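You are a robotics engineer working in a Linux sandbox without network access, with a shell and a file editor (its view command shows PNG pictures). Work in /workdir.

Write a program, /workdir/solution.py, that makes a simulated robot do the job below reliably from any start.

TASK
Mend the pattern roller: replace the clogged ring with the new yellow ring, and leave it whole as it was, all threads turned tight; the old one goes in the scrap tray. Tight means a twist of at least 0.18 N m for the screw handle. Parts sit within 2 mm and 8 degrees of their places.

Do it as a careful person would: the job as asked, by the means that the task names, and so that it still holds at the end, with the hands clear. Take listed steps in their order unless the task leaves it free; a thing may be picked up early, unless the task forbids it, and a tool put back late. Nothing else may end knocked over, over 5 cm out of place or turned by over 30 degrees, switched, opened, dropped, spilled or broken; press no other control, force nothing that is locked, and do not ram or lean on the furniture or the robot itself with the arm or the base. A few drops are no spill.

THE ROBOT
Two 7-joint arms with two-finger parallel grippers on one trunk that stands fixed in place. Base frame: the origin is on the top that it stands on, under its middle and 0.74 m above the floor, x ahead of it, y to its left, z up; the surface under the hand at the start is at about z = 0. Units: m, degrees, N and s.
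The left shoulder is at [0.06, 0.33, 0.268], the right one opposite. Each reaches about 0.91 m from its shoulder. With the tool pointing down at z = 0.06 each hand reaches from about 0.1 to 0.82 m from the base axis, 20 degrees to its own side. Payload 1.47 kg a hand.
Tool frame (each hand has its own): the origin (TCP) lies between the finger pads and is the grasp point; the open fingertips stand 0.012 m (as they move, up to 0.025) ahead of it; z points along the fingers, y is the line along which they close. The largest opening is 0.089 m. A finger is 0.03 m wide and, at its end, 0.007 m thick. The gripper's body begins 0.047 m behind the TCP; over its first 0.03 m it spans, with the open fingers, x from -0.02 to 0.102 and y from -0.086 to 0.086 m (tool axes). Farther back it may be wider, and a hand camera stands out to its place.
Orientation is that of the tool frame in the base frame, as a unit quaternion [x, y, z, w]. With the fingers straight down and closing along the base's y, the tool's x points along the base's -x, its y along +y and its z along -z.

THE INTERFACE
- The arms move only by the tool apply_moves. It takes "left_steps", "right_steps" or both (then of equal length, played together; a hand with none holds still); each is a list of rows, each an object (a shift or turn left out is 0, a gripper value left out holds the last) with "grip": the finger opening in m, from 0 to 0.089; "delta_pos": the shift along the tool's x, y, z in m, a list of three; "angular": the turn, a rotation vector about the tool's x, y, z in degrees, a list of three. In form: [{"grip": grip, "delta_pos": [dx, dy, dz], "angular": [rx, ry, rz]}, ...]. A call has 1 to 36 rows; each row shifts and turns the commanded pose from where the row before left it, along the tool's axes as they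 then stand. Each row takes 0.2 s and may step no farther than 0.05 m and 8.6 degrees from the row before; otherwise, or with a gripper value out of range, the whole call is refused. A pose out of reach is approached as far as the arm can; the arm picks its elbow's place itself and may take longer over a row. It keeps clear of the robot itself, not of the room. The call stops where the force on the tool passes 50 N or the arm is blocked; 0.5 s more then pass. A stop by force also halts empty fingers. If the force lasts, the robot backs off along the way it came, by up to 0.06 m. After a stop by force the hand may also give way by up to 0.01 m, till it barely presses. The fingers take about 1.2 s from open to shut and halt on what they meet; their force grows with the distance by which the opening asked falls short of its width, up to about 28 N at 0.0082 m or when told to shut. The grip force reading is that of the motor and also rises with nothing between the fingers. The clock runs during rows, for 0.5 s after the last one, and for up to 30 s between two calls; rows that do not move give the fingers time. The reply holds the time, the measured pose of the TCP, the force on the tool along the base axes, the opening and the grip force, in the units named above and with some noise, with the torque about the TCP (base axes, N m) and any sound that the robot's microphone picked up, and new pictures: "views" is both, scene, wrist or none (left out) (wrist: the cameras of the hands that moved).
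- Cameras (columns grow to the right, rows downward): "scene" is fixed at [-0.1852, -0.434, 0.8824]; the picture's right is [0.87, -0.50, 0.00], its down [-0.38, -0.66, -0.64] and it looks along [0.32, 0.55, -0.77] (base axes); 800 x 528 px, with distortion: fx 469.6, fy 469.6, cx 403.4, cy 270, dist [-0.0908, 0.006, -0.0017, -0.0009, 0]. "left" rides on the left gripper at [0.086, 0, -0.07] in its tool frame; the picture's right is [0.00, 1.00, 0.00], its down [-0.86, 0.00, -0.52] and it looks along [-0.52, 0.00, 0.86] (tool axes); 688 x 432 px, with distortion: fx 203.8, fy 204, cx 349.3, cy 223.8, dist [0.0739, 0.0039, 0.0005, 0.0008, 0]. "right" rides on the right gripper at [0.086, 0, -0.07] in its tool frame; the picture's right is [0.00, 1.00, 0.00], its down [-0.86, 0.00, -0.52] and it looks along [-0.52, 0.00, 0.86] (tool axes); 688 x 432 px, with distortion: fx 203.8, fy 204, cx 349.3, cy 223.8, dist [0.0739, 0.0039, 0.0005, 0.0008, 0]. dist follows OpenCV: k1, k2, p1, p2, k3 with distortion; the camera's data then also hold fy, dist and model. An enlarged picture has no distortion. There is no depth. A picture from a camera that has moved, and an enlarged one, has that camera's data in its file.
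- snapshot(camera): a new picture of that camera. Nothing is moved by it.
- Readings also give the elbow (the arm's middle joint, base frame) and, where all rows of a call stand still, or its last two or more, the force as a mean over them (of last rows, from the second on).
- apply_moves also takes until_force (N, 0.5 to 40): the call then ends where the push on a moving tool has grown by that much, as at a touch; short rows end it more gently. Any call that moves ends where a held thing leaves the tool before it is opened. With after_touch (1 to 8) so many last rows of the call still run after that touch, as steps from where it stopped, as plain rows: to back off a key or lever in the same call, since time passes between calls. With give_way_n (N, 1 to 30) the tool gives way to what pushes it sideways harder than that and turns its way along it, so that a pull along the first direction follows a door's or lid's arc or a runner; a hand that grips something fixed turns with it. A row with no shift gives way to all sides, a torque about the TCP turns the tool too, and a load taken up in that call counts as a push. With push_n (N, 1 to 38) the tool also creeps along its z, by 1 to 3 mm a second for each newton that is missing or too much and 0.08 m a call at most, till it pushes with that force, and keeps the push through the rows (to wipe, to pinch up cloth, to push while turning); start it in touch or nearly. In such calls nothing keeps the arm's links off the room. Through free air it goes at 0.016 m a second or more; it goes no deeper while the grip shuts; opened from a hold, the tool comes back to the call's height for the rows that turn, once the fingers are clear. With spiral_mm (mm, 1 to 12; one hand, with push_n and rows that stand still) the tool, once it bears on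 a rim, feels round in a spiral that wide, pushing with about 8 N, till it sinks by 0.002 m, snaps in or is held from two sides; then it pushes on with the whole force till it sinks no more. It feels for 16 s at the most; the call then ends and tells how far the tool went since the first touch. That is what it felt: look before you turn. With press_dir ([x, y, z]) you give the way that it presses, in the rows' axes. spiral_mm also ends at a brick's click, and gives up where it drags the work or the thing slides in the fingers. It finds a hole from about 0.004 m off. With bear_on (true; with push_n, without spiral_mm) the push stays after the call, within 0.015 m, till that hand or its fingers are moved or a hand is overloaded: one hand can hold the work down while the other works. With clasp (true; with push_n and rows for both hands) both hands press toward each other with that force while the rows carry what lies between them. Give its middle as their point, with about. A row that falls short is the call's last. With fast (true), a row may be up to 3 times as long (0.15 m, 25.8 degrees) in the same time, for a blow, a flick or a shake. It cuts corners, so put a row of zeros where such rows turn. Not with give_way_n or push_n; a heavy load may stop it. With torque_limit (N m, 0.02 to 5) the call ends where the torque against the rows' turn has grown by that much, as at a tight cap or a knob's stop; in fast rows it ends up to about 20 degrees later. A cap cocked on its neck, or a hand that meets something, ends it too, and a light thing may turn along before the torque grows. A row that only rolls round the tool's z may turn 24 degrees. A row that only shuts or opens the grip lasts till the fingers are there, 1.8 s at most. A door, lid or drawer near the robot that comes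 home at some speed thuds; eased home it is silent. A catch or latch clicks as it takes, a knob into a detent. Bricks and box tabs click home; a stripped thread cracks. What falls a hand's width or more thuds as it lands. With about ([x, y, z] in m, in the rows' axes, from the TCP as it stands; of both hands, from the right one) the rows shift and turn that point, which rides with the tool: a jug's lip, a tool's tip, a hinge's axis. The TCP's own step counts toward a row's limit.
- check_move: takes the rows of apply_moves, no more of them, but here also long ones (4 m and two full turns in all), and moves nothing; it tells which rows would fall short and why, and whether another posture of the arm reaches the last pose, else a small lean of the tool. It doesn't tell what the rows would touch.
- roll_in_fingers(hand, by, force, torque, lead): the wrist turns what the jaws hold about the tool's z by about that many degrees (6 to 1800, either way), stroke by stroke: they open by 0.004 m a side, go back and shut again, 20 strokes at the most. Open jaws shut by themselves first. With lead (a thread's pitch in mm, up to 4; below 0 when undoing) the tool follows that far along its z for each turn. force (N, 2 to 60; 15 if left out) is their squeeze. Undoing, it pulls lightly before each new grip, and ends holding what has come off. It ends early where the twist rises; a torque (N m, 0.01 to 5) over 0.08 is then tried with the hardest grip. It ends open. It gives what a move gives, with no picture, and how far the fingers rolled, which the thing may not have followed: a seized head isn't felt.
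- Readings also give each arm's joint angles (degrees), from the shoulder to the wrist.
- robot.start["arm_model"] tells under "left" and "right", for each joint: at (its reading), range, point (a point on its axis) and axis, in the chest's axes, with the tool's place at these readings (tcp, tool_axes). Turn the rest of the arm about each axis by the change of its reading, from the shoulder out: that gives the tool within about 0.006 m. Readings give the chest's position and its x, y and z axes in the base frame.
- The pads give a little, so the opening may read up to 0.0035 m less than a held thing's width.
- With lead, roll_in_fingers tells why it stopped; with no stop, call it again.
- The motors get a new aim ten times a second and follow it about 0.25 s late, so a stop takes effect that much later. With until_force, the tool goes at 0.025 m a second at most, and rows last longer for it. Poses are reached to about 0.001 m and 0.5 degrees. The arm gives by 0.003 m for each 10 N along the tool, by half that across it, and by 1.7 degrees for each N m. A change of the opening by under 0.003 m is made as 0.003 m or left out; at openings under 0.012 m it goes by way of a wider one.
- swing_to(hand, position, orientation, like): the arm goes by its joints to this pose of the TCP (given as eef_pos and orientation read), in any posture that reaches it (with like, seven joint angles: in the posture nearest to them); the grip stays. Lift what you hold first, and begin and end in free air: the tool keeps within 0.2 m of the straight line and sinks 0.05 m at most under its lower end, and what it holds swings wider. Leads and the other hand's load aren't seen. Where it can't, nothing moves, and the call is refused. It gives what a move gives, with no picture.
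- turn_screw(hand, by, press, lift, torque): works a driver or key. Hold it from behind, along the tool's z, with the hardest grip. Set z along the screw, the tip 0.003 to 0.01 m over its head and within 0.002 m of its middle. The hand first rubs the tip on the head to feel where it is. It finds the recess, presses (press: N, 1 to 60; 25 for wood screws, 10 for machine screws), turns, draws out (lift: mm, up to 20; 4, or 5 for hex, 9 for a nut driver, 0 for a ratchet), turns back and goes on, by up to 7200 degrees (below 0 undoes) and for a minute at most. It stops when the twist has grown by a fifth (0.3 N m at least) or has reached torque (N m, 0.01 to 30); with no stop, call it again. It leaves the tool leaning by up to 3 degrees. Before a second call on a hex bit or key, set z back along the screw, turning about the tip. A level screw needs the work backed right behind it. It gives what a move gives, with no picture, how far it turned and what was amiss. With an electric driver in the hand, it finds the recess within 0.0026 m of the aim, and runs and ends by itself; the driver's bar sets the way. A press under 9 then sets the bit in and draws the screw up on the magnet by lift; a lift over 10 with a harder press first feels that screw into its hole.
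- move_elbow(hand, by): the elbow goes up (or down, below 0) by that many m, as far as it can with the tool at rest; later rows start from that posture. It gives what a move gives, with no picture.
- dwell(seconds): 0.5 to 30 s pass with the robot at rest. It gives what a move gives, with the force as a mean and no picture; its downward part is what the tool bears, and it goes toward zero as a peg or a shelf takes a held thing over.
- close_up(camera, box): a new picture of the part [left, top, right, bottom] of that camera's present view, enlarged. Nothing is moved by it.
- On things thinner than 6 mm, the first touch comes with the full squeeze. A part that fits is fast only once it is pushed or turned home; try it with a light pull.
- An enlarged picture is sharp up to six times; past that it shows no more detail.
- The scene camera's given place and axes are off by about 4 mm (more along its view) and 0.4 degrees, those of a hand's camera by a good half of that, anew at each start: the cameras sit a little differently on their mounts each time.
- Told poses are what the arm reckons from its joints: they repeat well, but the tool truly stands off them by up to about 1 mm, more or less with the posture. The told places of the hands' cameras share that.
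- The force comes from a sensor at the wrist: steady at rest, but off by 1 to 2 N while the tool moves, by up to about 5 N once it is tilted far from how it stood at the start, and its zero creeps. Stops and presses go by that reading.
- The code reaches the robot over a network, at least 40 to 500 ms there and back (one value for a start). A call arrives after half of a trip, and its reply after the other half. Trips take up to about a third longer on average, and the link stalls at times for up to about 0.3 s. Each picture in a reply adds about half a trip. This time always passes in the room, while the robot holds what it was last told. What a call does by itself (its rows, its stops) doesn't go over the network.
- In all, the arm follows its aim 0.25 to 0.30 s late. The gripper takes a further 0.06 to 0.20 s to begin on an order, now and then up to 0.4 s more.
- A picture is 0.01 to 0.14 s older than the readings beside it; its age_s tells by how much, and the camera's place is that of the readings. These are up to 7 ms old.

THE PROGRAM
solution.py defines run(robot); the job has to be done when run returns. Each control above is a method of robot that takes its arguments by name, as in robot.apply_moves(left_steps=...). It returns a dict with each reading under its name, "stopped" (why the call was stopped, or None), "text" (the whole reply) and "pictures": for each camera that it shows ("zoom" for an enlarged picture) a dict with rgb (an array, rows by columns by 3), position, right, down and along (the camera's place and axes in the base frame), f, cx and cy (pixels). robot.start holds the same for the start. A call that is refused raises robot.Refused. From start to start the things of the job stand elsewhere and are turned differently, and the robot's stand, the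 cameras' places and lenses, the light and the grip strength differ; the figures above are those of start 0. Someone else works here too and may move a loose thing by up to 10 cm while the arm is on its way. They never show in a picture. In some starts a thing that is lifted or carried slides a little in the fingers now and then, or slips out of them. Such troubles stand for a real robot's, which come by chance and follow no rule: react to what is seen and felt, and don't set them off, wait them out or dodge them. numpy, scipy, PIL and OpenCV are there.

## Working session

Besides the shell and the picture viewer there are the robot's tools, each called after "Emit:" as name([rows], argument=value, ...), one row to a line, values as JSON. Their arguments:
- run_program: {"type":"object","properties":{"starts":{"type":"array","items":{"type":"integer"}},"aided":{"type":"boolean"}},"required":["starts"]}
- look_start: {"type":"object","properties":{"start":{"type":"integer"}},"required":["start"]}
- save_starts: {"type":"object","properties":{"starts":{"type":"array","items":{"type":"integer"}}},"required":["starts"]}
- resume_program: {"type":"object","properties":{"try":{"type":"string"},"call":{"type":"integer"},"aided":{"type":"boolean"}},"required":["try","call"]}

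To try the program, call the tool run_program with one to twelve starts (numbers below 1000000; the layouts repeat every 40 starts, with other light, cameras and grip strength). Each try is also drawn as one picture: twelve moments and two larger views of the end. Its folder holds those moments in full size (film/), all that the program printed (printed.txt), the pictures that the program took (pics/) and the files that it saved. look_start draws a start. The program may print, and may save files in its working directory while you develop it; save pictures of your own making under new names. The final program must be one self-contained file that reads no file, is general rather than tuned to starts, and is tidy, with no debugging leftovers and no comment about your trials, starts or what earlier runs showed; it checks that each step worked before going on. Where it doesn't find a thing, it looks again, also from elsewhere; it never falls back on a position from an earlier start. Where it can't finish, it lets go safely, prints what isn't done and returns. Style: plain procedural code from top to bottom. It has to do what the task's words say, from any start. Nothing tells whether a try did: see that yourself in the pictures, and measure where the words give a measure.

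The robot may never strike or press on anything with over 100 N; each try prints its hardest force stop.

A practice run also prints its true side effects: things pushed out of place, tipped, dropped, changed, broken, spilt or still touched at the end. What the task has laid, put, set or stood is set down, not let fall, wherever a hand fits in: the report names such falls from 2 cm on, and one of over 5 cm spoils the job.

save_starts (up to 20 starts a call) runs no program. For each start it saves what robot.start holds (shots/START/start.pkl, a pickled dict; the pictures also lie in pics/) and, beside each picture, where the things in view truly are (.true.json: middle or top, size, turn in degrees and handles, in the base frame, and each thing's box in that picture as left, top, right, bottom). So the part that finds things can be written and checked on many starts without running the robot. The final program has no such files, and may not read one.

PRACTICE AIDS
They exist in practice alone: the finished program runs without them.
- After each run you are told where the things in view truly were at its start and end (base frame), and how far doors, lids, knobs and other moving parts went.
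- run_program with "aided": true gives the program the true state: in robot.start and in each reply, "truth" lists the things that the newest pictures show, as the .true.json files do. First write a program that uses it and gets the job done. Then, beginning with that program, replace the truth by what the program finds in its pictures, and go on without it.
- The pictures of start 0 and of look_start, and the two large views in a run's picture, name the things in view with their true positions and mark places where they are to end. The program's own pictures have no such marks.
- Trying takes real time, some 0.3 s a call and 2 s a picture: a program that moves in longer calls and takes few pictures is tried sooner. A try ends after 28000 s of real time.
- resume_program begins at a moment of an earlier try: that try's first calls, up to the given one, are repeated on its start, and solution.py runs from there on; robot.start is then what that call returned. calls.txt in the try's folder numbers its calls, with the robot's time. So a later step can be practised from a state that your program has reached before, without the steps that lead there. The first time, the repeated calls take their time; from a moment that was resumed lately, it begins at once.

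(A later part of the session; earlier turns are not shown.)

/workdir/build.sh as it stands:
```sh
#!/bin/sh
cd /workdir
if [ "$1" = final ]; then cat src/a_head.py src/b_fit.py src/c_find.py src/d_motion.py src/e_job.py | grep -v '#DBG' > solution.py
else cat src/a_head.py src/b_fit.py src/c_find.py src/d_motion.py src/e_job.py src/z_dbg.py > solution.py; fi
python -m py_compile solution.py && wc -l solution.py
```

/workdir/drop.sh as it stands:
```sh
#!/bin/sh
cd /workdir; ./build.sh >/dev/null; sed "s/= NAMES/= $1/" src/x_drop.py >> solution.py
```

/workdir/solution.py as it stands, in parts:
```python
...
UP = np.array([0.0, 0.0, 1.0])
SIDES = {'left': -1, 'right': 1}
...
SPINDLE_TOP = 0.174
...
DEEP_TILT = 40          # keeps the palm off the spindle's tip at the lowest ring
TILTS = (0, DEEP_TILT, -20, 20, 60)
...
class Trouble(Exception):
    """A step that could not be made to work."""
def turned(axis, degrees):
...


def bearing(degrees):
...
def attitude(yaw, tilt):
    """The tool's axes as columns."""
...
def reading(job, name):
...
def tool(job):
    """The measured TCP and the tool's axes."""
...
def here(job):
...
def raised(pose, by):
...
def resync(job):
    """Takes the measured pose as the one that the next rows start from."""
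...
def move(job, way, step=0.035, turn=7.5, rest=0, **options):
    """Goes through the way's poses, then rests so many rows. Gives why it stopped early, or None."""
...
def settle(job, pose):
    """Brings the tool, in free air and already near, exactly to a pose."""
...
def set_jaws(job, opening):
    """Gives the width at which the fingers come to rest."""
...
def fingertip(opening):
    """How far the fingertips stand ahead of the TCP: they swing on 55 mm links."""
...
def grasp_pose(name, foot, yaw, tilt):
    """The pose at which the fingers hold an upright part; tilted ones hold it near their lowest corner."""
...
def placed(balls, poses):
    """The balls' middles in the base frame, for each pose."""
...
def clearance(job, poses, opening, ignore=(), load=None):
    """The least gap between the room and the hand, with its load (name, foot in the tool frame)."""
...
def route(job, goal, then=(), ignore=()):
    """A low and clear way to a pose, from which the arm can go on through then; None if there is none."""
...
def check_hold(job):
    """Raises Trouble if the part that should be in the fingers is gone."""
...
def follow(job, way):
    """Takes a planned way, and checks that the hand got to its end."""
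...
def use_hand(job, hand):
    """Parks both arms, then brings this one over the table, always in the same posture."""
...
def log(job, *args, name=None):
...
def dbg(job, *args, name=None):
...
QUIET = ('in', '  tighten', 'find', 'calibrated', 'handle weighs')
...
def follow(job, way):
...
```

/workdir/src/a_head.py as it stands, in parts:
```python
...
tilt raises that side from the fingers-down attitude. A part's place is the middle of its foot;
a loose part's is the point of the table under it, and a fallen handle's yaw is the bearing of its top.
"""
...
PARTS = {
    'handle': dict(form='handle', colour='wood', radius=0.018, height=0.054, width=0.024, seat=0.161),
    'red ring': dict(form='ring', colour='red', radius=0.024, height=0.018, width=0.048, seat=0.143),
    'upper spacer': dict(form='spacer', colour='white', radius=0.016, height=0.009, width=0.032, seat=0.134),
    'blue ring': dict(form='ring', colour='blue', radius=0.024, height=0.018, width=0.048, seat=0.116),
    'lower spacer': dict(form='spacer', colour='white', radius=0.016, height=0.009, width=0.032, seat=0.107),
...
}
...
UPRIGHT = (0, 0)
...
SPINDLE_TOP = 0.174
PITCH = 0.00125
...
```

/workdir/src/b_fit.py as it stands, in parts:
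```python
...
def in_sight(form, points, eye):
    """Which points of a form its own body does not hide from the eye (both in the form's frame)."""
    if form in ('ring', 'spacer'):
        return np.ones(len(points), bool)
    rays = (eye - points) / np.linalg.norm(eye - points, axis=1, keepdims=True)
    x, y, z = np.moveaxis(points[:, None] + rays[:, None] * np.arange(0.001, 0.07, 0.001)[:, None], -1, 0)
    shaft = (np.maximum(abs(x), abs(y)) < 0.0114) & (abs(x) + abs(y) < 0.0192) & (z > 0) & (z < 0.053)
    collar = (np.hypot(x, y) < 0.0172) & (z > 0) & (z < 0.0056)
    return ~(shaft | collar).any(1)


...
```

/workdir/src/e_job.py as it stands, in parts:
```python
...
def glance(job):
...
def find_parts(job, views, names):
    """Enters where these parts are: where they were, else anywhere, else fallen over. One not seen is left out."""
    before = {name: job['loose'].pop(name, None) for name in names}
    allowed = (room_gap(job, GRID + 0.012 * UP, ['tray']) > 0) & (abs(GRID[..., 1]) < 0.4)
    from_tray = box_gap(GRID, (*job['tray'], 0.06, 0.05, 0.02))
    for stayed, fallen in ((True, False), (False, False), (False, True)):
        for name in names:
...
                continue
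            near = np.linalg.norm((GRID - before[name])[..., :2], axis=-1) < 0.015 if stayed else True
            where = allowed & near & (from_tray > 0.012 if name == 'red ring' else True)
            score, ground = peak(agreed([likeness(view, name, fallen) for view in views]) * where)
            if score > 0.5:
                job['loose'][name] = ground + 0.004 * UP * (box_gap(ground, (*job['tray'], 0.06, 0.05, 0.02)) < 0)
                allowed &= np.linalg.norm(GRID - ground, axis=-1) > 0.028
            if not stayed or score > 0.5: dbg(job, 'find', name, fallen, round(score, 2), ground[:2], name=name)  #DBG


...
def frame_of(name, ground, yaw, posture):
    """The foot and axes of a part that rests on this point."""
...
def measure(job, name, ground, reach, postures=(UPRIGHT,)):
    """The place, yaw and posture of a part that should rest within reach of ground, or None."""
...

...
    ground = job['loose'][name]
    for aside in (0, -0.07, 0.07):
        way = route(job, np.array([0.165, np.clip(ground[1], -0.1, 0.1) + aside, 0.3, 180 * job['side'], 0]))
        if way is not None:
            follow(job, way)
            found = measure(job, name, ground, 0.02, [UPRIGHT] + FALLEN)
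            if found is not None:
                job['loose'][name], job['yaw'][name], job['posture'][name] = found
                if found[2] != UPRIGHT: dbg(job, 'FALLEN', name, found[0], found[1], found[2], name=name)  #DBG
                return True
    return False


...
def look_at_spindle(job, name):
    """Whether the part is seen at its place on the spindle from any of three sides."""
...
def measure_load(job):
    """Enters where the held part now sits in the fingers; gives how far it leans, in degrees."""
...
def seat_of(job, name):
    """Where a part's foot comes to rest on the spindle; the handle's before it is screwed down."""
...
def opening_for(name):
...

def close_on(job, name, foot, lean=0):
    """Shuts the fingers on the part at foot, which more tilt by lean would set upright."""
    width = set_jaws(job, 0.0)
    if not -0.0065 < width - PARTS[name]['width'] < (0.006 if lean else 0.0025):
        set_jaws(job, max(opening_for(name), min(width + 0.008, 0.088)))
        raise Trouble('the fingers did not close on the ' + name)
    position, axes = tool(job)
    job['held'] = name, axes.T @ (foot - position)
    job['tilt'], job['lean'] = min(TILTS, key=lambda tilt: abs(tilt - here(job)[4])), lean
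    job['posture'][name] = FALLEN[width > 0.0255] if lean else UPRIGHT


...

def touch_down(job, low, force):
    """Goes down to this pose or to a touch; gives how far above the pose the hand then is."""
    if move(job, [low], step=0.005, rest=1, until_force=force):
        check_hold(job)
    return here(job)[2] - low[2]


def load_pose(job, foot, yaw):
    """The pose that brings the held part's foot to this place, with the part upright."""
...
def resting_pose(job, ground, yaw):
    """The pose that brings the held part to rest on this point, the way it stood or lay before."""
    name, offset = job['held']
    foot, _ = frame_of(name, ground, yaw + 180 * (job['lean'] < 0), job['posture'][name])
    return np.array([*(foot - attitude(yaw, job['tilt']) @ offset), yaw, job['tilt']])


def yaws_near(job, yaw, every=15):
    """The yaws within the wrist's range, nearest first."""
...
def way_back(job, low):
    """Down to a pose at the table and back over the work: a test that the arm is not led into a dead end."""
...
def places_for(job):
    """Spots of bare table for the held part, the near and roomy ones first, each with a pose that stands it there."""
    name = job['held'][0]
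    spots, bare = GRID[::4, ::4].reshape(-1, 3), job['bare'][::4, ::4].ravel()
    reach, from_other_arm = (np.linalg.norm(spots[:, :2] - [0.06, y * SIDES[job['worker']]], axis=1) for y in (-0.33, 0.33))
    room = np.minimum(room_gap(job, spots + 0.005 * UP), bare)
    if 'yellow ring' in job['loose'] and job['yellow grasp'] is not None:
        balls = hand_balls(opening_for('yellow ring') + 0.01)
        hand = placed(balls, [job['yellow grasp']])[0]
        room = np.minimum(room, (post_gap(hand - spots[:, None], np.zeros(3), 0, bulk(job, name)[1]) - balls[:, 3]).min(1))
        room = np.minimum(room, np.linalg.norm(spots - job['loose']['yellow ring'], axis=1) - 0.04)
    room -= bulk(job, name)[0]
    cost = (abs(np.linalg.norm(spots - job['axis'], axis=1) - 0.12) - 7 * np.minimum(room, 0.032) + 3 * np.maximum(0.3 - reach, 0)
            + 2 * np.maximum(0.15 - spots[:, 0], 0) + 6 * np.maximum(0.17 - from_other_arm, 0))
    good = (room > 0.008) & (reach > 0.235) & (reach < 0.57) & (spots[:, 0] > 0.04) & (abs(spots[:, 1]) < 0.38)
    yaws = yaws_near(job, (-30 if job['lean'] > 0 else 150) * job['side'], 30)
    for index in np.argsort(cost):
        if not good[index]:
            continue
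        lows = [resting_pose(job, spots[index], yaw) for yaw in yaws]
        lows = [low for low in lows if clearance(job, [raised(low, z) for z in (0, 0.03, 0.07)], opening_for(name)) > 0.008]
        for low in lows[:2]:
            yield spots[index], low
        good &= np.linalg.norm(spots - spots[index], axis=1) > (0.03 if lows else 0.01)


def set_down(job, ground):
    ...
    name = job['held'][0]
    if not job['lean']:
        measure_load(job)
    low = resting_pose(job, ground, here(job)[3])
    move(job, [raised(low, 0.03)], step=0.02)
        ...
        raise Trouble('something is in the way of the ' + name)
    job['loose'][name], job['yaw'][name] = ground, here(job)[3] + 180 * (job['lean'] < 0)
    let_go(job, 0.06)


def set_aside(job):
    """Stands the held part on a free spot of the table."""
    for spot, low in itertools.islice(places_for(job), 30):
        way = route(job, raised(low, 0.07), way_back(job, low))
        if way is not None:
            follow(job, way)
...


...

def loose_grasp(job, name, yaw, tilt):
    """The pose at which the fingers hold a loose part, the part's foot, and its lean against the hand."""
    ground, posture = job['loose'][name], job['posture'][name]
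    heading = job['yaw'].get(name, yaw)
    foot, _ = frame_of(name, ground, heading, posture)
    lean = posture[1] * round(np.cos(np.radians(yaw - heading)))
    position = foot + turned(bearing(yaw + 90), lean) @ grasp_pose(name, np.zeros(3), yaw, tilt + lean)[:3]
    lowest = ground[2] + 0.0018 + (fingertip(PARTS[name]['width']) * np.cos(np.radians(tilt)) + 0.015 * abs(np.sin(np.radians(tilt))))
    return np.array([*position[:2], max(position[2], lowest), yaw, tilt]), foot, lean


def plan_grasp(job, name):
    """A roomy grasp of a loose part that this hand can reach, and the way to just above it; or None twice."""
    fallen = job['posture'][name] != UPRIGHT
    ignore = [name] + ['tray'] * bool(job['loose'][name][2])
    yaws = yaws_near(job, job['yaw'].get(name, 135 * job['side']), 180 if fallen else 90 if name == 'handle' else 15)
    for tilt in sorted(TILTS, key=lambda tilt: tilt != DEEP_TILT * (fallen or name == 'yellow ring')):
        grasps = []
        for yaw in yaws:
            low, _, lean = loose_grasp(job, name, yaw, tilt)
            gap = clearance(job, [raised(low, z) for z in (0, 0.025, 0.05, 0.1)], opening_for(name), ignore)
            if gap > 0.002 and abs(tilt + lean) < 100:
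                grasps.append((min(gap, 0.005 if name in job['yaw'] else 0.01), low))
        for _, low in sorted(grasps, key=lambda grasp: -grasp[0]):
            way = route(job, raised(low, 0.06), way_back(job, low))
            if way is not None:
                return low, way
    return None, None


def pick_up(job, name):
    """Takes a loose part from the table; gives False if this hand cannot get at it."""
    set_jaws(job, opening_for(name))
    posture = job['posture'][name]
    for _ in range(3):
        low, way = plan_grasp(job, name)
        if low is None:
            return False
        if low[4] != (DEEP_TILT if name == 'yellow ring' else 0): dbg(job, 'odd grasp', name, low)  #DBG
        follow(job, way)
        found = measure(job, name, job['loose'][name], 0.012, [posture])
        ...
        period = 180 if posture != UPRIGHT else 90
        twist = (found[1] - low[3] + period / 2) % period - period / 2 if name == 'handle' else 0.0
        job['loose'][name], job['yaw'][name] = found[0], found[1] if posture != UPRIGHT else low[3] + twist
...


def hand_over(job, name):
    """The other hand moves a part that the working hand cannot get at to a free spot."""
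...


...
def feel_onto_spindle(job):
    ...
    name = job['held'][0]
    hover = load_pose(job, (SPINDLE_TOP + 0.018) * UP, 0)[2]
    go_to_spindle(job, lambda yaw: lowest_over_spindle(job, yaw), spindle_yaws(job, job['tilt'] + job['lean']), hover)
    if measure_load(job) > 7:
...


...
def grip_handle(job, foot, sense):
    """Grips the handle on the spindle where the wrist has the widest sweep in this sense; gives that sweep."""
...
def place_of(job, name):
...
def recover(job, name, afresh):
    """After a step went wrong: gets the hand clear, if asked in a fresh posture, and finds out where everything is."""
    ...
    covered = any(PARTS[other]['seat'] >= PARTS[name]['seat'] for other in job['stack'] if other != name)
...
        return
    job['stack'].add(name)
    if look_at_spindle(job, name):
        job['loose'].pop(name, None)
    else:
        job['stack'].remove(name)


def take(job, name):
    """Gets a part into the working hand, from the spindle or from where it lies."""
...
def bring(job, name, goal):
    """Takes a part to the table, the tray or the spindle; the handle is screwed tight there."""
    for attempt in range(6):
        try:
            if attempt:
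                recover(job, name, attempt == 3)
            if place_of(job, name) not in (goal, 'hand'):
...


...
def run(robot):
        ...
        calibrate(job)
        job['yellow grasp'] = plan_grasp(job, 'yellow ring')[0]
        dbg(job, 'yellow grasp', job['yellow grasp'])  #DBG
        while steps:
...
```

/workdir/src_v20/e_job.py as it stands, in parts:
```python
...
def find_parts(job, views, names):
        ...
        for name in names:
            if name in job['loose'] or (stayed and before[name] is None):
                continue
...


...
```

```bash
cd /workdir && python - <<'E'
def sub(path, old, new, count=1):
    s=open(path).read(); assert s.count(old)>=1, (path, old[:60]); open(path,'w').write(s.replace(old,new,count))
B='src/b_fit.py'; D='src/d_motion.py'; J='src/e_job.py'; A='src/a_head.py'; C='src/c_find.py'
sub(A,"""# The ways in which a loose part can rest, as its roll about its own axis and that axis's lean.
UPRIGHT = (0, 0)
FALLEN = {'handle': [(0, 97), (45, 95)], 'ring': [(0, 90)], 'spacer': [(0, 90)]}
""","""# How a loose part rests: its roll about its own axis and that axis's lean. A fallen handle lies on a flat or on a chamfer.
UPRIGHT = (0, 0)
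FALLEN = [(0, 97), (45, 95)]
""")
sub(A,"a fallen part's yaw","a fallen handle's yaw")
sub(B,"return eye[2] > points[:, 2] + 0.1 * np.linalg.norm(eye)","return np.ones(len(points), bool)")
sub(B,"""    if not len(edges):
        return np.zeros(len(feet))
""","")
sub(J,"""            if name in job['loose'] or (stayed and before[name] is None):""","""            if name in job['loose'] or (stayed and before[name] is None) or (fallen and name != 'handle'):""")
sub(J,'''def examine(job, name):
    """Looks from above whether a loose part stands or has fallen over, and how; gives False if it is not made out."""
    ground = job['loose'][name]''','''def examine_handle(job):
    """Looks from above whether the loose handle stands or has fallen over, and how; gives False if it is not made out."""
    name = 'handle'
    ground = job['loose'][name]''')
sub(J,"[UPRIGHT] + FALLEN[PARTS[name]['form']]","[UPRIGHT] + FALLEN")
sub(J,"    if place_of(job, name) == 'hand' or (name in job['loose'] and examine(job, name)) or covered:","    if place_of(job, name) == 'hand' or (name in job['loose'] and (name != 'handle' or examine_handle(job))) or covered:")
sub(J,"if name == 'handle' or posture != UPRIGHT else 0.0","if name == 'handle' else 0.0")
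sub(J,"(45 * (name == 'handle' and width > 0.0255), abs(lean)) if lean else UPRIGHT","FALLEN[width > 0.0255] if lean else UPRIGHT")
E
./drop.sh "{'handle'}"; python -m py_compile solution.py && echo ok
```

```text
ok
```

Emit:
run_program(starts=[20,25,3,32,5,10], aided=true)

```text
start 20: the program ran to its end; ended at 1059 s after 557 calls; force stops 0; side effects: none; picture: runs/026_start20/film.png
truly, at the start (base frame, m): green ring middle [0.18, 0.09, 0.071], turned -90.0 degrees; yellow ring middle [0.293, 0.048, 0.009], turned 39.0 degrees; blue ring middle [0.18, 0.09, 0.125], turned -90.0 degrees; red ring middle [0.18, 0.09, 0.152], turned -90.0 degrees; screw handle middle [0.18, 0.09, 0.188], turned -90.0 degrees; clogged ring middle [0.18, 0.09, 0.098], turned -90.0 degrees; scrap top [0.196, -0.134, 0.004], turned 54.0 degrees; pattern roller leaflet middle [0.464, 0.079, 0.133], turned -96.0 degrees; scrap tray middle [0.196, -0.134, 0.011], turned 54.0 degrees; roller spindle middle [0.18, 0.09, 0.091], turned -90.0 degrees
truly, at the end (base frame, m): green ring middle [0.18, 0.09, 0.071], turned -88.0 degrees; yellow ring middle [0.18, 0.09, 0.098], turned 59.0 degrees; blue ring middle [0.18, 0.09, 0.125], turned -88.0 degrees; red ring middle [0.18, 0.09, 0.152], turned -87.0 degrees; screw handle middle [0.34, 0.082, 0.015], turned 2.0 degrees; clogged ring middle [0.194, -0.133, 0.013], turned -62.0 degrees; scrap top [0.196, -0.134, 0.004], turned 54.0 degrees; pattern roller leaflet middle [0.464, 0.079, 0.133], turned -96.0 degrees; roller spindle middle [0.18, 0.09, 0.091], turned -89.0 degrees; back cover middle [0.18, -0.8, 0.045], turned -90.0 degrees; spacer strip middle [0.055, -0.675, 0.017], turned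 -90.0 degrees; yellow page middle [0.22, -0.665, 0.018], turned -90.0 degrees; spacer strip middle [0.055, -0.625, 0.017], turned -90.0 degrees; blue page middle [0.22, -0.575, 0.018], turned -90.0 degrees; spacer strip middle [0.055, -0.575, 0.017], turned -90.0 degrees
yellow grasp [ 0.286  0.038  0.03  90.    40.   ]
SLID clogged ring 0.66 [2.19  0.043 2.864] -9.3 nominal [ 193.294 -131.961   74.121] | [0.193, -0.132, 0.083] y-63.0 t0
Looking again: the fingers did not close on the lower spacer
   at 503.0 [  0.215  -0.017   0.026 149.62    0.   ] None | [0.259, 0.01, 0.005] y-87.0 t0 [0.151, -0.016, 0.005] y-117.0 t0
DROP handle | [0.34, 0.082, 0.015] y2.0 t97
Looking again: the handle slipped out of the fingers
   at 719.8 [  0.188   0.096   0.239 150.      0.   ] None | [0.34, 0.082, 0.015] y2.0 t97
FALLEN handle [0.34  0.082 0.   ] 2.55 (0, 97) | [0.34, 0.082, 0.015] y2.0 t97
Looking again: neither hand can get at the handle
   at 776.0 [   0.3     0.1     0.38 -180.      0.  ] None | [0.34, 0.082, 0.015] y2.0 t97
FALLEN handle [0.34  0.082 0.   ] 2.55 (0, 97) | [0.34, 0.082, 0.015] y2.0 t97
Looking again: neither hand can get at the handle
   at 844.4 [   0.3     0.1     0.38 -180.      0.  ] None | [0.34, 0.082, 0.015] y2.0 t97
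FALLEN handle [0.34  0.082 0.   ] 2.55 (0, 97) | [0.34, 0.082, 0.015] y2.0 t97
Looking again: neither hand can get at the handle
   at 913.9 [   0.3     0.1     0.38 -180.      0.  ] None | [0.34, 0.082, 0.015] y2.0 t97
FALLEN handle [0.34  0.082 0.   ] 2.55 (0, 97) | [0.34, 0.082, 0.015] y2.0 t97
Looking again: neither hand can get at the handle
   at 985.3 [   0.3     0.1     0.38 -180.      0.  ] None | [0.34, 0.082, 0.015] y2.0 t97
FALLEN handle [0.34  0.082 0.   ] 2.55 (0, 97) | [0.34, 0.082, 0.015] y2.0 t97
Looking again: neither hand can get at the handle
   at 1055.8 [   0.3     0.1     0.38 -180.      0.  ] None | [0.34, 0.082, 0.015] y2.0 t97
Stopped: the handle could not be brought to the spindle
Not done: handle to the spindle

start 25: the program ran to its end; ended at 875 s after 553 calls; force stops 0; side effects: none; picture: runs/026_start25/film.png
truly, at the start (base frame, m): green ring middle [0.18, 0.04, 0.071], turned -90.0 degrees; yellow ring middle [0.274, -0.081, 0.009], turned 13.0 degrees; blue ring middle [0.18, 0.04, 0.125], turned -90.0 degrees; red ring middle [0.18, 0.04, 0.152], turned -90.0 degrees; screw handle middle [0.18, 0.04, 0.188], turned -90.0 degrees; clogged ring middle [0.18, 0.04, 0.098], turned -90.0 degrees; scrap top [0.222, -0.193, 0.004], turned 17.0 degrees; pattern roller leaflet middle [0.49, 0.086, 0.133], turned -87.0 degrees; scrap tray middle [0.222, -0.193, 0.011], turned 17.0 degrees; roller spindle middle [0.18, 0.04, 0.091], turned -90.0 degrees
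truly, at the end (base frame, m): green ring middle [0.18, 0.04, 0.071], turned -93.0 degrees; yellow ring middle [0.18, 0.04, 0.098], turned 13.0 degrees; blue ring middle [0.18, 0.04, 0.125], turned -94.0 degrees; red ring middle [0.18, 0.041, 0.152], turned -95.0 degrees; screw handle middle [0.18, 0.04, 0.188], turned 42.0 degrees; clogged ring middle [0.217, -0.189, 0.013], turned -60.0 degrees; scrap top [0.222, -0.193, 0.004], turned 17.0 degrees; jumbo hangtag middle [0.175, 0.82, 0.017], turned -90.0 degrees; pattern roller leaflet middle [0.49, 0.086, 0.133], turned -87.0 degrees; oblong tile middle [0.2, 0.67, 0.006], turned -55.0 degrees; square tile middle [0.12, 0.6, 0.006], turned -65.0 degrees; arched tile middle [0.2, 0.6, 0.006], turned -110.0 degrees
yellow grasp [  0.266  -0.084   0.03  105.     40.   ]
DROP handle | [0.271, 0.097, 0.016] y-50.0 t94
Looking again: the handle slipped out of the fingers
   at 590.2 [  0.188   0.047   0.239 150.      0.   ] None | [0.271, 0.097, 0.016] y-50.0 t94
FALLEN handle [0.27  0.098 0.   ] 43.8 (45, 95) | [0.271, 0.097, 0.016] y-50.0 t94
MISSED handle 12.5 | [0.181, 0.042, 0.201] y65.0 t3
MISSED handle 12.3 | [0.18, 0.044, 0.201] y65.0 t4
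tight [0.28 0.33 0.34] 2183.407 | [0.18, 0.04, 0.188] y42.0 t0
The roller is mended: the yellow ring is in, the handle is tight, the clogged ring is in the tray.

start 3: the program ran to its end; ended at 1166 s after 592 calls; force stops 0; side effects: none; picture: runs/026_start3/film.png
truly, at the start (base frame, m): green ring middle [0.08, 0.09, 0.071], turned -90.0 degrees; yellow ring middle [0.149, -0.03, 0.009], turned -127.0 degrees; blue ring middle [0.08, 0.09, 0.125], turned -90.0 degrees; red ring middle [0.08, 0.09, 0.152], turned -90.0 degrees; screw handle middle [0.08, 0.09, 0.188], turned -90.0 degrees; clogged ring middle [0.08, 0.09, 0.098], turned -90.0 degrees; scrap top [0.081, -0.144, 0.004], turned 99.0 degrees; pattern roller leaflet middle [0.321, 0.026, 0.133], turned -83.0 degrees
truly, at the end (base frame, m): green ring middle [0.08, 0.09, 0.071], turned -89.0 degrees; yellow ring middle [0.08, 0.09, 0.098], turned -152.0 degrees; blue ring middle [0.08, 0.091, 0.125], turned -75.0 degrees; red ring middle [0.08, 0.09, 0.152], turned -87.0 degrees; screw handle middle [0.183, 0.152, 0.015], turned 172.0 degrees; clogged ring middle [0.078, -0.145, 0.013], turned -33.0 degrees; scrap top [0.081, -0.144, 0.004], turned 99.0 degrees; pattern roller leaflet middle [0.321, 0.026, 0.133], turned -83.0 degrees; back cover middle [0.08, -0.8, 0.045], turned -90.0 degrees; journal leaflet middle [0.389, -0.8, 0.133], turned -90.0 degrees; roller spindle middle [0.08, 0.09, 0.091], turned -89.0 degrees; yellow page middle [0.12, -0.665, 0.018], turned -90.0 degrees; blue page middle [0.12, -0.575, 0.018], turned -90.0 degrees; spacer strip middle [-0.045, -0.675, 0.017], turned -90.0 degrees
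yellow grasp [  0.148  -0.036   0.03  105.     40.   ]
Looking again: the arm did not get through (None)
   at 571.7 [  0.353  -0.313   0.092 150.454  -0.531] None | [0.353, -0.311, 0.009] y-87.0 t0
Looking again: the blue ring slipped out of the fingers
   at 622.1 [  0.081   0.091   0.219 150.      0.   ] None | [0.351, -0.312, 0.009] y-76.0 t0
SLID blue ring 0.79 [ 0.519 -0.012 -4.876] -1.5 nominal [ 81.105  90.295 193.   ] | [0.08, 0.091, 0.196] y-75.0 t0
DROP handle | [0.183, 0.152, 0.015] y172.0 t97
Looking again: the handle slipped out of the fingers
   at 813.0 [  0.085   0.094   0.239 150.      0.   ] None | [0.183, 0.152, 0.015] y172.0 t97
FALLEN handle [0.184 0.152 0.   ] -97.65 (0, 97) | [0.183, 0.152, 0.015] y172.0 t97
Looking again: neither hand can get at the handle
   at 872.9 [   0.3     0.1     0.38 -180.      0.  ] None | [0.183, 0.152, 0.015] y172.0 t97
FALLEN handle [0.184 0.152 0.   ] -98.25 (0, 97) | [0.183, 0.152, 0.015] y172.0 t97
Looking again: neither hand can get at the handle
   at 945.4 [   0.3     0.1     0.38 -180.      0.  ] None | [0.183, 0.152, 0.015] y172.0 t97
FALLEN handle [0.184 0.152 0.   ] -97.8 (0, 97) | [0.183, 0.152, 0.015] y172.0 t97
Looking again: neither hand can get at the handle
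   at 1018.1 [   0.3     0.1     0.38 -180.      0.  ] None | [0.183, 0.152, 0.015] y172.0 t97
FALLEN handle [0.184 0.152 0.   ] -97.8 (0, 97) | [0.183, 0.152, 0.015] y172.0 t97
Looking again: neither hand can get at the handle
   at 1091.1 [   0.3     0.1     0.38 -180.      0.  ] None | [0.183, 0.152, 0.015] y172.0 t97
FALLEN handle [0.184 0.152 0.   ] -98.1 (0, 97) | [0.183, 0.152, 0.015] y172.0 t97
Looking again: neither hand can get at the handle
   at 1163.2 [   0.3     0.1     0.38 -180.      0.  ] None | [0.183, 0.152, 0.015] y172.0 t97
Stopped: the handle could not be brought to the spindle
Not done: handle to the spindle

start 32: the program ran to its end; ended at 946 s after 546 calls; force stops 0; side effects: none; picture: runs/026_start32/film.png
truly, at the start (base frame, m): green ring middle [0.18, 0.09, 0.071], turned -90.0 degrees; spacer middle [0.18, 0.09, 0.084], turned -90.0 degrees; yellow ring middle [0.221, -0.052, 0.009], turned -76.0 degrees; spacer middle [0.18, 0.09, 0.111], turned -90.0 degrees; blue ring middle [0.18, 0.09, 0.125], turned -90.0 degrees; spacer middle [0.18, 0.09, 0.138], turned -90.0 degrees; red ring middle [0.18, 0.09, 0.152], turned -90.0 degrees; screw handle middle [0.18, 0.09, 0.188], turned -90.0 degrees; clogged ring middle [0.18, 0.09, 0.098], turned -90.0 degrees; scrap top [0.205, -0.169, 0.004], turned -180.0 degrees; pattern roller leaflet middle [0.429, 0.213, 0.133], turned -99.0 degrees; roller spindle middle [0.18, 0.09, 0.091], turned -90.0 degrees; scrap tray middle [0.205, -0.169, 0.011], turned -180.0 degrees
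truly, at the end (base frame, m): green ring middle [0.18, 0.09, 0.071], turned -90.0 degrees; spacer middle [0.18, 0.09, 0.084], turned -90.0 degrees; yellow ring middle [0.18, 0.091, 0.098], turned -102.0 degrees; spacer middle [0.18, 0.091, 0.111], turned -90.0 degrees; blue ring middle [0.18, 0.09, 0.125], turned -89.0 degrees; spacer middle [0.18, 0.091, 0.138], turned -89.0 degrees; red ring middle [0.18, 0.09, 0.152], turned -89.0 degrees; screw handle middle [0.173, 0.208, 0.027], turned 25.0 degrees; clogged ring middle [0.2, -0.172, 0.013], turned -48.0 degrees; scrap top [0.205, -0.169, 0.004], turned -180.0 degrees; roller spindle middle [0.18, 0.09, 0.091], turned -90.0 degrees; pattern roller leaflet middle [0.429, 0.213, 0.133], turned -99.0 degrees; jumbo hangtag middle [0.175, 0.87, 0.017], turned -90.0 degrees; round tile middle [0.12, 0.72, 0.006], turned -90.0 degrees; oblong tile middle [0.2, 0.72, 0.006], turned -55.0 degrees; square tile middle [0.12, 0.65, 0.006], turned -65.0 degrees
yellow grasp [  0.22   -0.056   0.03  135.     40.   ]
DROP handle | [0.189, 0.085, 0.194] y60.0 t23
Looking again: the handle slipped out of the fingers
   at 649.4 [  0.2     0.17    0.236 149.732  -0.302] stopped in row 3 (right hand): the held thing left the tool; the commanded pose is now the measured one | [0.173, 0.207, 0.028] y25.0 t178
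Looking again: the handle is no longer where it was
   at 698.6 [ 0.173  0.206  0.102 24.6    0.   ] None | [0.173, 0.208, 0.027] y25.0 t180
Looking again: the handle is no longer where it was
   at 753.1 [ 0.173  0.206  0.102 24.75   0.   ] None | [0.173, 0.208, 0.027] y25.0 t180
Looking again: the handle is no longer where it was
   at 823.2 [ 0.173  0.206  0.102 24.75   0.   ] None | [0.173, 0.208, 0.027] y25.0 t180
Looking again: the handle is no longer where it was
   at 878.1 [ 0.173  0.205  0.102 24.9    0.   ] None | [0.173, 0.208, 0.027] y25.0 t180
Looking again: the handle is no longer where it was
   at 933.3 [ 0.173  0.206  0.102 25.05   0.   ] None | [0.173, 0.208, 0.027] y25.0 t180
Stopped: the handle could not be brought to the spindle
Not done: handle to the spindle

start 5: the program ran to its end; ended at 1126 s after 590 calls; force stops 0; side effects: none; picture: runs/026_start5/film.png
truly, at the start (base frame, m): green ring middle [0.07, -0.14, 0.071], turned 90.0 degrees; yellow ring middle [0.15, -0.034, 0.009], turned -21.0 degrees; blue ring middle [0.07, -0.14, 0.125], turned 90.0 degrees; red ring middle [0.07, -0.14, 0.152], turned 90.0 degrees; screw handle middle [0.07, -0.14, 0.188], turned 90.0 degrees; clogged ring middle [0.07, -0.14, 0.098], turned 90.0 degrees; scrap top [0.12, 0.16, 0.004], turned 90.0 degrees
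truly, at the end (base frame, m): green ring middle [0.07, -0.14, 0.071], turned 87.0 degrees; yellow ring middle [0.07, -0.141, 0.098], turned -1.0 degrees; blue ring middle [0.07, -0.14, 0.125], turned 87.0 degrees; red ring middle [0.07, -0.141, 0.152], turned 87.0 degrees; screw handle middle [0.07, -0.14, 0.188], turned -53.0 degrees; clogged ring middle [0.119, 0.156, 0.013], turned 36.0 degrees; scrap top [0.12, 0.16, 0.004], turned 90.0 degrees; round tile middle [0.13, -0.77, 0.006], turned 90.0 degrees; square tile middle [0.13, -0.7, 0.006], turned 115.0 degrees; oblong tile middle [0.05, -0.77, 0.006], turned 125.0 degrees; jumbo hangtag middle [0.075, -0.92, 0.017], turned 90.0 degrees; arched tile middle [0.05, -0.7, 0.006], turned 70.0 degrees; oval tile middle [0.13, -0.63, 0.006], turned 60.0 degrees; triangular tile middle [0.048, -0.631, 0.006], turned 110.0 degrees; scrap tray middle [0.12, 0.16, 0.011], turned 90.0 degrees
yellow grasp [   0.154   -0.03     0.03  -135.      40.   ]
Looking again: the fingers did not close on the lower spacer
   at 575.4 [   0.256   -0.078    0.026 -149.731    0.   ] None | [0.291, -0.164, 0.005] y94.0 t0 [0.245, -0.186, 0.005] y92.0 t0
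DROP handle | [0.183, -0.136, 0.015] y-33.0 t97
Looking again: the handle slipped out of the fingers
   at 800.2 [   0.075   -0.14     0.239 -150.       0.   ] None | [0.183, -0.136, 0.015] y-33.0 t97
FALLEN handle [ 0.184 -0.136  0.   ] -122.55 (0, 97) | [0.183, -0.136, 0.015] y-33.0 t97
tight [0.23 0.5  0.52] 2202.263 | [0.07, -0.14, 0.188] y-53.0 t0
The roller is mended: the yellow ring is in, the handle is tight, the clogged ring is in the tray.

start 10: the program ran to its end; ended at 990 s after 554 calls; force stops 0; side effects: none; picture: runs/026_start10/film.png
truly, at the start (base frame, m): yellow ring middle [0.184, -0.015, 0.009], turned 117.0 degrees; spacer middle [0.08, 0.09, 0.111], turned -90.0 degrees; blue ring middle [0.08, 0.09, 0.125], turned -90.0 degrees; spacer middle [0.08, 0.09, 0.138], turned -90.0 degrees; red ring middle [0.08, 0.09, 0.152], turned -90.0 degrees; screw handle middle [0.08, 0.09, 0.188], turned -90.0 degrees; clogged ring middle [0.08, 0.09, 0.098], turned -90.0 degrees; scrap top [0.136, -0.119, 0.004], turned 180.0 degrees; pattern roller leaflet middle [0.378, 0.077, 0.133], turned -89.0 degrees
truly, at the end (base frame, m): green ring middle [0.08, 0.09, 0.071], turned -88.0 degrees; yellow ring middle [0.081, 0.09, 0.098], turned 109.0 degrees; spacer middle [0.08, 0.091, 0.111], turned -89.0 degrees; blue ring middle [0.08, 0.09, 0.125], turned -88.0 degrees; spacer middle [0.08, 0.09, 0.138], turned -88.0 degrees; red ring middle [0.08, 0.09, 0.152], turned -88.0 degrees; screw handle middle [0.079, -0.01, 0.016], turned -162.0 degrees; clogged ring middle [0.135, -0.116, 0.013], turned -48.0 degrees; scrap top [0.136, -0.119, 0.004], turned 180.0 degrees; pattern roller leaflet middle [0.378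, 0.077, 0.133], turned -89.0 degrees; back cover middle [0.08, -0.8, 0.045], turned -90.0 degrees; journal leaflet middle [0.389, -0.8, 0.133], turned -90.0 degrees; roller spindle middle [0.08, 0.09, 0.091], turned -88.0 degrees; yellow page middle [0.12, -0.665, 0.018], turned -90.0 degrees; blue page middle [0.12, -0.575, 0.018], turned -90.0 degrees; spacer strip middle [-0.045, -0.675, 0.017], turned -90.0 degrees
yellow grasp [  0.186  -0.024   0.03  105.     40.   ]
Looking again: the handle slipped out of the fingers
   at 231.4 [  0.167   0.082   0.237 136.93    0.194] stopped in row 8 (right hand): the held thing left the tool; the commanded pose is now the measured one | [0.085, 0.002, 0.02] y-163.0 t100
FALLEN handle [ 0.079 -0.009  0.   ] -68.25 (45, 95) | [0.079, -0.01, 0.016] y-162.0 t94
Looking again: neither hand can get at the handle
   at 631.3 [   0.3     0.1     0.38 -180.      0.  ] None | [0.079, -0.01, 0.016] y-162.0 t94
FALLEN handle [ 0.08  -0.009  0.   ] -67.95 (45, 95) | [0.079, -0.01, 0.016] y-162.0 t94
Looking again: neither hand can get at the handle
   at 694.0 [   0.3     0.1     0.38 -180.      0.  ] None | [0.079, -0.01, 0.016] y-162.0 t94
FALLEN handle [ 0.079 -0.009  0.   ] -67.8 (45, 95) | [0.079, -0.01, 0.016] y-162.0 t94
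Looking again: neither hand can get at the handle
   at 768.1 [   0.3     0.1     0.38 -180.      0.  ] None | [0.079, -0.01, 0.016] y-162.0 t94
FALLEN handle [ 0.08  -0.009  0.   ] -67.5 (45, 95) | [0.079, -0.01, 0.016] y-162.0 t94
Looking again: neither hand can get at the handle
   at 841.9 [   0.3     0.1     0.38 -180.      0.  ] None | [0.079, -0.01, 0.016] y-162.0 t94
FALLEN handle [ 0.079 -0.009  0.   ] -67.8 (45, 95) | [0.079, -0.01, 0.016] y-162.0 t94
Looking again: neither hand can get at the handle
   at 914.2 [   0.3     0.1     0.38 -180.      0.  ] None | [0.079, -0.01, 0.016] y-162.0 t94
FALLEN handle [ 0.08  -0.009  0.   ] -67.8 (45, 95) | [0.079, -0.01, 0.016] y-162.0 t94
Looking again: neither hand can get at the handle
   at 987.5 [   0.3     0.1     0.38 -180.      0.  ] None | [0.079, -0.01, 0.016] y-162.0 t94
Stopped: the handle could not be brought to the spindle
Not done: handle to the spindle
```

```bash
cd /workdir && python - <<'E'
def sub(path, old, new, count=1):
    s=open(path).read(); assert s.count(old)>=1, (path, old[:60]); open(path,'w').write(s.replace(old,new,count))
def between(path, a, b, new):
    s=open(path).read(); i=s.index(a); j=s.index(b,i); open(path,'w').write(s[:i]+new+s[j:])
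J='src/e_job.py'
between(J,'def close_on(job, name, foot, lean=0):','def touch_down(job, low, force):','''def lean_for(posture, turn, tilt):
    """The further tilt that sets upright a part gripped at this tilt and turned so against the hand; None if none does."""
    lean = posture[1] * round(np.cos(np.radians(turn)))
    return lean if posture == UPRIGHT or (lean and abs(tilt + lean) < 100) else None


def close_on(job, name, foot, turn=0):
    """Shuts the fingers on the part at foot."""
    width, fallen = set_jaws(job, 0.0), job['posture'][name] != UPRIGHT
    tilt = min(TILTS, key=lambda tilt: abs(tilt - here(job)[4]))
    if not -0.0065 < width - PARTS[name]['width'] < (0.036 if fallen else 0.0025):
        set_jaws(job, max(opening_for(name), min(width + 0.008, 0.088)))
        raise Trouble('the fingers did not close on the ' + name)
    position, axes = tool(job)
    job['held'], job['tilt'], job['turn'] = (name, axes.T @ (foot - position)), tilt, turn
    job['lean'] = lean_for(job['posture'][name], turn, tilt)
    if job['lean']:
        job['posture'][name] = FALLEN[width > 0.0255]


def release_opening(job):
    return max(opening_for(job['held'][0]), float(reading(job, 'width')) + 0.014)


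def let_go(job, rise):
    """Opens the fingers and lifts them off the part."""
    set_jaws(job, release_opening(job))
    job['held'] = None
    move(job, [raised(here(job), rise)], step=0.02)


''')
sub(J,"frame_of(name, ground, yaw + 180 * (job['lean'] < 0), job['posture'][name])","frame_of(name, ground, yaw + job['turn'], job['posture'][name])")
sub(J,"    yaws = yaws_near(job, (-30 if job['lean'] > 0 else 150) * job['side'], 30)\n",
"""    yaws = yaws_near(job, 150 * job['side'], 30)
    if job['posture'][name] != UPRIGHT:
        # Laid down with its top toward the working arm, the handle can be taken and set upright.
        yaws.sort(key=lambda yaw: -bearing(yaw + job['turn']) @ bearing(-60 * SIDES[job['worker']]))
""")
sub(J,"for z in (0, 0.03, 0.07)], opening_for(name)) > 0.008]","for z in (0, 0.03, 0.07)], release_opening(job)) > 0.008]")
sub(J,"    if not job['lean']:\n        measure_load(job)","    if job['posture'][name] == UPRIGHT:\n        measure_load(job)")
sub(J,"here(job)[3] + 180 * (job['lean'] < 0)","here(job)[3] + job['turn']")
between(J,"def loose_grasp(job, name, yaw, tilt):","def hand_over(job, name):",'''def loose_grasp(job, name, yaw, tilt):
    """A grasp of a loose part: the hand's pose and opening, the part's foot, and its turn and lean against the hand."""
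    ground, posture = job['loose'][name], job['posture'][name]
    turn = 0 if posture == UPRIGHT else 90 * round((job['yaw'][name] - yaw) / 90)
    grasp = dict(foot=frame_of(name, ground, yaw + turn, posture)[0], turn=turn, lean=lean_for(posture, turn, tilt))
    if grasp['lean'] is None:
        # Good only for moving the fallen handle: end to end, or across the shaft from the collar's side.
        middle = ground + 0.008 * bearing(yaw) * np.cos(np.radians(turn))
        return dict(grasp, pose=grasp_pose('blue ring', middle, yaw, tilt), opening=0.07 if turn % 180 else 0.048)
    position = grasp_pose(name, np.zeros(3), yaw, tilt + grasp['lean'])[:3]
    position = grasp['foot'] + turned(bearing(yaw + 90), grasp['lean']) @ position
    lowest = ground[2] + 0.0018 + np.abs(attitude(yaw, tilt)[2]) @ [0.015, 0, fingertip(PARTS[name]['width'])]
    return dict(grasp, pose=np.array([*position[:2], max(position[2], lowest), yaw, tilt]), opening=opening_for(name))


def plan_grasp(job, name):
    """The best grasp of a loose part that this hand can reach, with the way to just above it; or None."""
    ignore = [name] + ['tray'] * bool(job['loose'][name][2])
    best_tilt = DEEP_TILT if name == 'yellow ring' or job['posture'][name] != UPRIGHT else 0
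    ranked = []
    for tilt, yaw in itertools.product(TILTS, yaws_near(job, job['yaw'].get(name, 135 * job['side']), 90 if name == 'handle' else 15)):
        grasp = loose_grasp(job, name, yaw, tilt)
        gap = clearance(job, [raised(grasp['pose'], z) for z in (0, 0.025, 0.05, 0.1)], grasp['opening'], ignore)
        if gap > 0.002:
            room = min(gap, 0.005 if name in job['yaw'] else 0.01)
            ranked.append(((grasp['lean'] is None, tilt != best_tilt, TILTS.index(tilt), -room), grasp))
        elif job['posture'][name] != UPRIGHT: log(job, '  tight', grasp['pose'][3:], round(gap, 3))  #DBG
    for _, grasp in sorted(ranked, key=lambda entry: entry[0]):
        way = route(job, raised(grasp['pose'], 0.06), way_back(job, grasp['pose']))
        if way is not None:
            return dict(grasp, way=way)
        if job['posture'][name] != UPRIGHT: log(job, '  no way', grasp['pose'][3:])  #DBG
    return None


def pick_up(job, name):
    """Takes a loose part from the table; gives False if this hand cannot get at it."""
    set_jaws(job, opening_for(name))
    for _ in range(3):
        grasp = plan_grasp(job, name)
        if grasp is None:
            return False
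        if grasp['pose'][4] != (DEEP_TILT if name == 'yellow ring' else 0) or grasp['lean'] != 0: dbg(job, 'odd grasp', name, grasp['pose'], grasp['lean'])  #DBG
        follow(job, grasp['way'])
        found = measure(job, name, job['loose'][name], 0.012, [job['posture'][name]])
        if found is None:
            raise Trouble('the ' + name + ' is no longer where it was')
        yaw, tilt = grasp['pose'][3:]
        twist = (found[1] - yaw + 45) % 90 - 45 if name == 'handle' else 0.0
        job['loose'][name], job['yaw'][name] = found[0], yaw + twist if found[2] == UPRIGHT else found[1]
        if abs(twist) < 8:
            break
    grasp = loose_grasp(job, name, yaw + twist, tilt)
    if grasp['opening'] > opening_for(name):
        set_jaws(job, grasp['opening'])
    settle(job, raised(grasp['pose'], 0.045))
    if touch_down(job, grasp['pose'], 5) > 0.002:
        raise Trouble('the fingers did not get round the ' + name)
    close_on(job, name, grasp['foot'], grasp['turn'])
    del job['loose'][name]
    move(job, [raised(grasp['pose'], 0.04)], step=0.015, rest=3)
    check_hold(job)
    return True


''')
sub(J,"""    hover = load_pose(job, (SPINDLE_TOP + 0.018) * UP, 0)[2]
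""","""    if job['lean'] is None:
        raise Trouble('the ' + name + ' has to be laid where it can be taken better')
    hover = load_pose(job, (SPINDLE_TOP + 0.018) * UP, 0)[2]
""")
sub(J,"job['yellow grasp'] = plan_grasp(job, 'yellow ring')[0]","job['yellow grasp'] = plan_grasp(job, 'yellow ring')")
sub(J,"dbg(job, 'yellow grasp', job['yellow grasp'])","log(job, 'yellow grasp', job['yellow grasp'] and job['yellow grasp']['pose'])")
sub(J,"placed(balls, [job['yellow grasp']])","placed(balls, [job['yellow grasp']['pose']])")
sub(J,"for attempt in range(6):","for attempt in range(8):")
sub(J,"recover(job, name, attempt == 3)","recover(job, name, attempt % 3 == 0)")
sub(J,"""    set_aside(job)
    use_hand(job, job['worker'])
""","""    set_aside(job)
    use_hand(job, job['worker'])
    if job['posture'][name] != UPRIGHT:
        examine_handle(job)
""")
sub(J,"""    if look_at_spindle(job, name):
        job['loose'].pop(name, None)
""","""    if look_at_spindle(job, name):
        job['loose'].pop(name, None)
        job['posture'][name] = UPRIGHT
""")
E
cat > src/x_fall.py <<'E'

_bring = bring
class Done(Exception): pass
def bring(job, name, goal):
    """Dev: drop the handle again and again and fetch it back."""
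    global screw_tight, unscrew, print
    rng = np.random.default_rng(int(abs(job['axis'][0]) * 1e7) + SEED)
    take(job, 'handle')
    screw_tight = lambda job: None
    def unscrew(job):
        grip_handle(job, seat_of(job, 'handle'), 1); resync(job)
        close_on(job, 'handle', seat_of(job, 'handle')); job['stack'].remove('handle')
        move(job, [raised(here(job), 0.024)], step=0.005, until_force=8)
    job['stack'] |= {'yellow ring'}; job['stack'] -= {'clogged ring'}
    job['loose']['clogged ring'] = job['loose'].pop('yellow ring'); PARTS['clogged ring']['colour'] = 'yellow'
    for i in range(COUNT):
        spots = list(itertools.islice(places_for(job), 12))
        spot = spots[rng.integers(len(spots))][0]
        d = (spot - job['axis']); d = d / np.linalg.norm(d) * rng.choice([rng.uniform(0.006, 0.05), rng.uniform(0.03, 0.1)])
        way = route(job, np.array([*(job['axis'] + d)[:2], 0.24, 150 * job['side'], 0]))
        if way: follow(job, way)
        set_jaws(job, 0.06); move(job, [raised(here(job), 0.05)], rest=10); job['held'] = None
        glance(job); dbg(job, 'DROP', name='handle')
        t = job['read']['clock']
        try: _bring(job, 'handle', 'spindle')
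        except Trouble: dbg(job, 'FAILED', name='handle'); raise Done
        dbg(job, 'BACK', round(job['read']['clock'] - t), name='handle')
        take(job, 'handle')
    raise Done
QUIET += ('   at', 'FALLEN', 'odd grasp', 'MISSED', 'SLID')
_print = print
def print(*a):
    with open('log.txt', 'a') as f: _print('>', *a, file=f)
_run = run
def run(robot):
    try: _run(robot)
    except Done: pass
E
cat > fall.sh <<'E'
#!/bin/sh
cd /workdir; ./build.sh >/dev/null; sed "s/SEED/$1/; s/COUNT/$2/" src/x_fall.py >> solution.py; python -m py_compile solution.py && echo ok
E
cat > t_fall.py <<'E'
import sys,glob,re
for f in sorted(glob.glob(sys.argv[1]+'/log.txt')):
    out=f.split('/')[1][4:]+':'
    for l in open(f):
        if l.startswith('> Looking again:'):
            if 'not to be seen' not in l or out[-1]!=')': out+=' <'+re.sub(r'the handle|the |handle','',l[17:].strip()).strip()[:26]+'>'
        elif l.startswith('>'):
            if 'Stopped' in l: out+=' '+l.strip()
        elif ' DROP' in l: out+='\n   ('+l.split('|')[1].strip()+')'
        elif 'odd grasp' in l: m=re.search(r'\[(.*?)\] (\S+)',l); v=m[1].split(); out+=f' g{float(v[3]):.0f}/{float(v[4]):.0f}/{m[2]}'
        elif 'MISSED' in l: out+=' m'
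        elif ' BACK' in l: out+=' BACK '+l.split()[3]
        elif ' FAILED' in l: out+=' FAILED '+l.split('|')[1].strip()
    print(out)
E
chmod +x fall.sh; ./fall.sh 0 5
```

```text
ok
```

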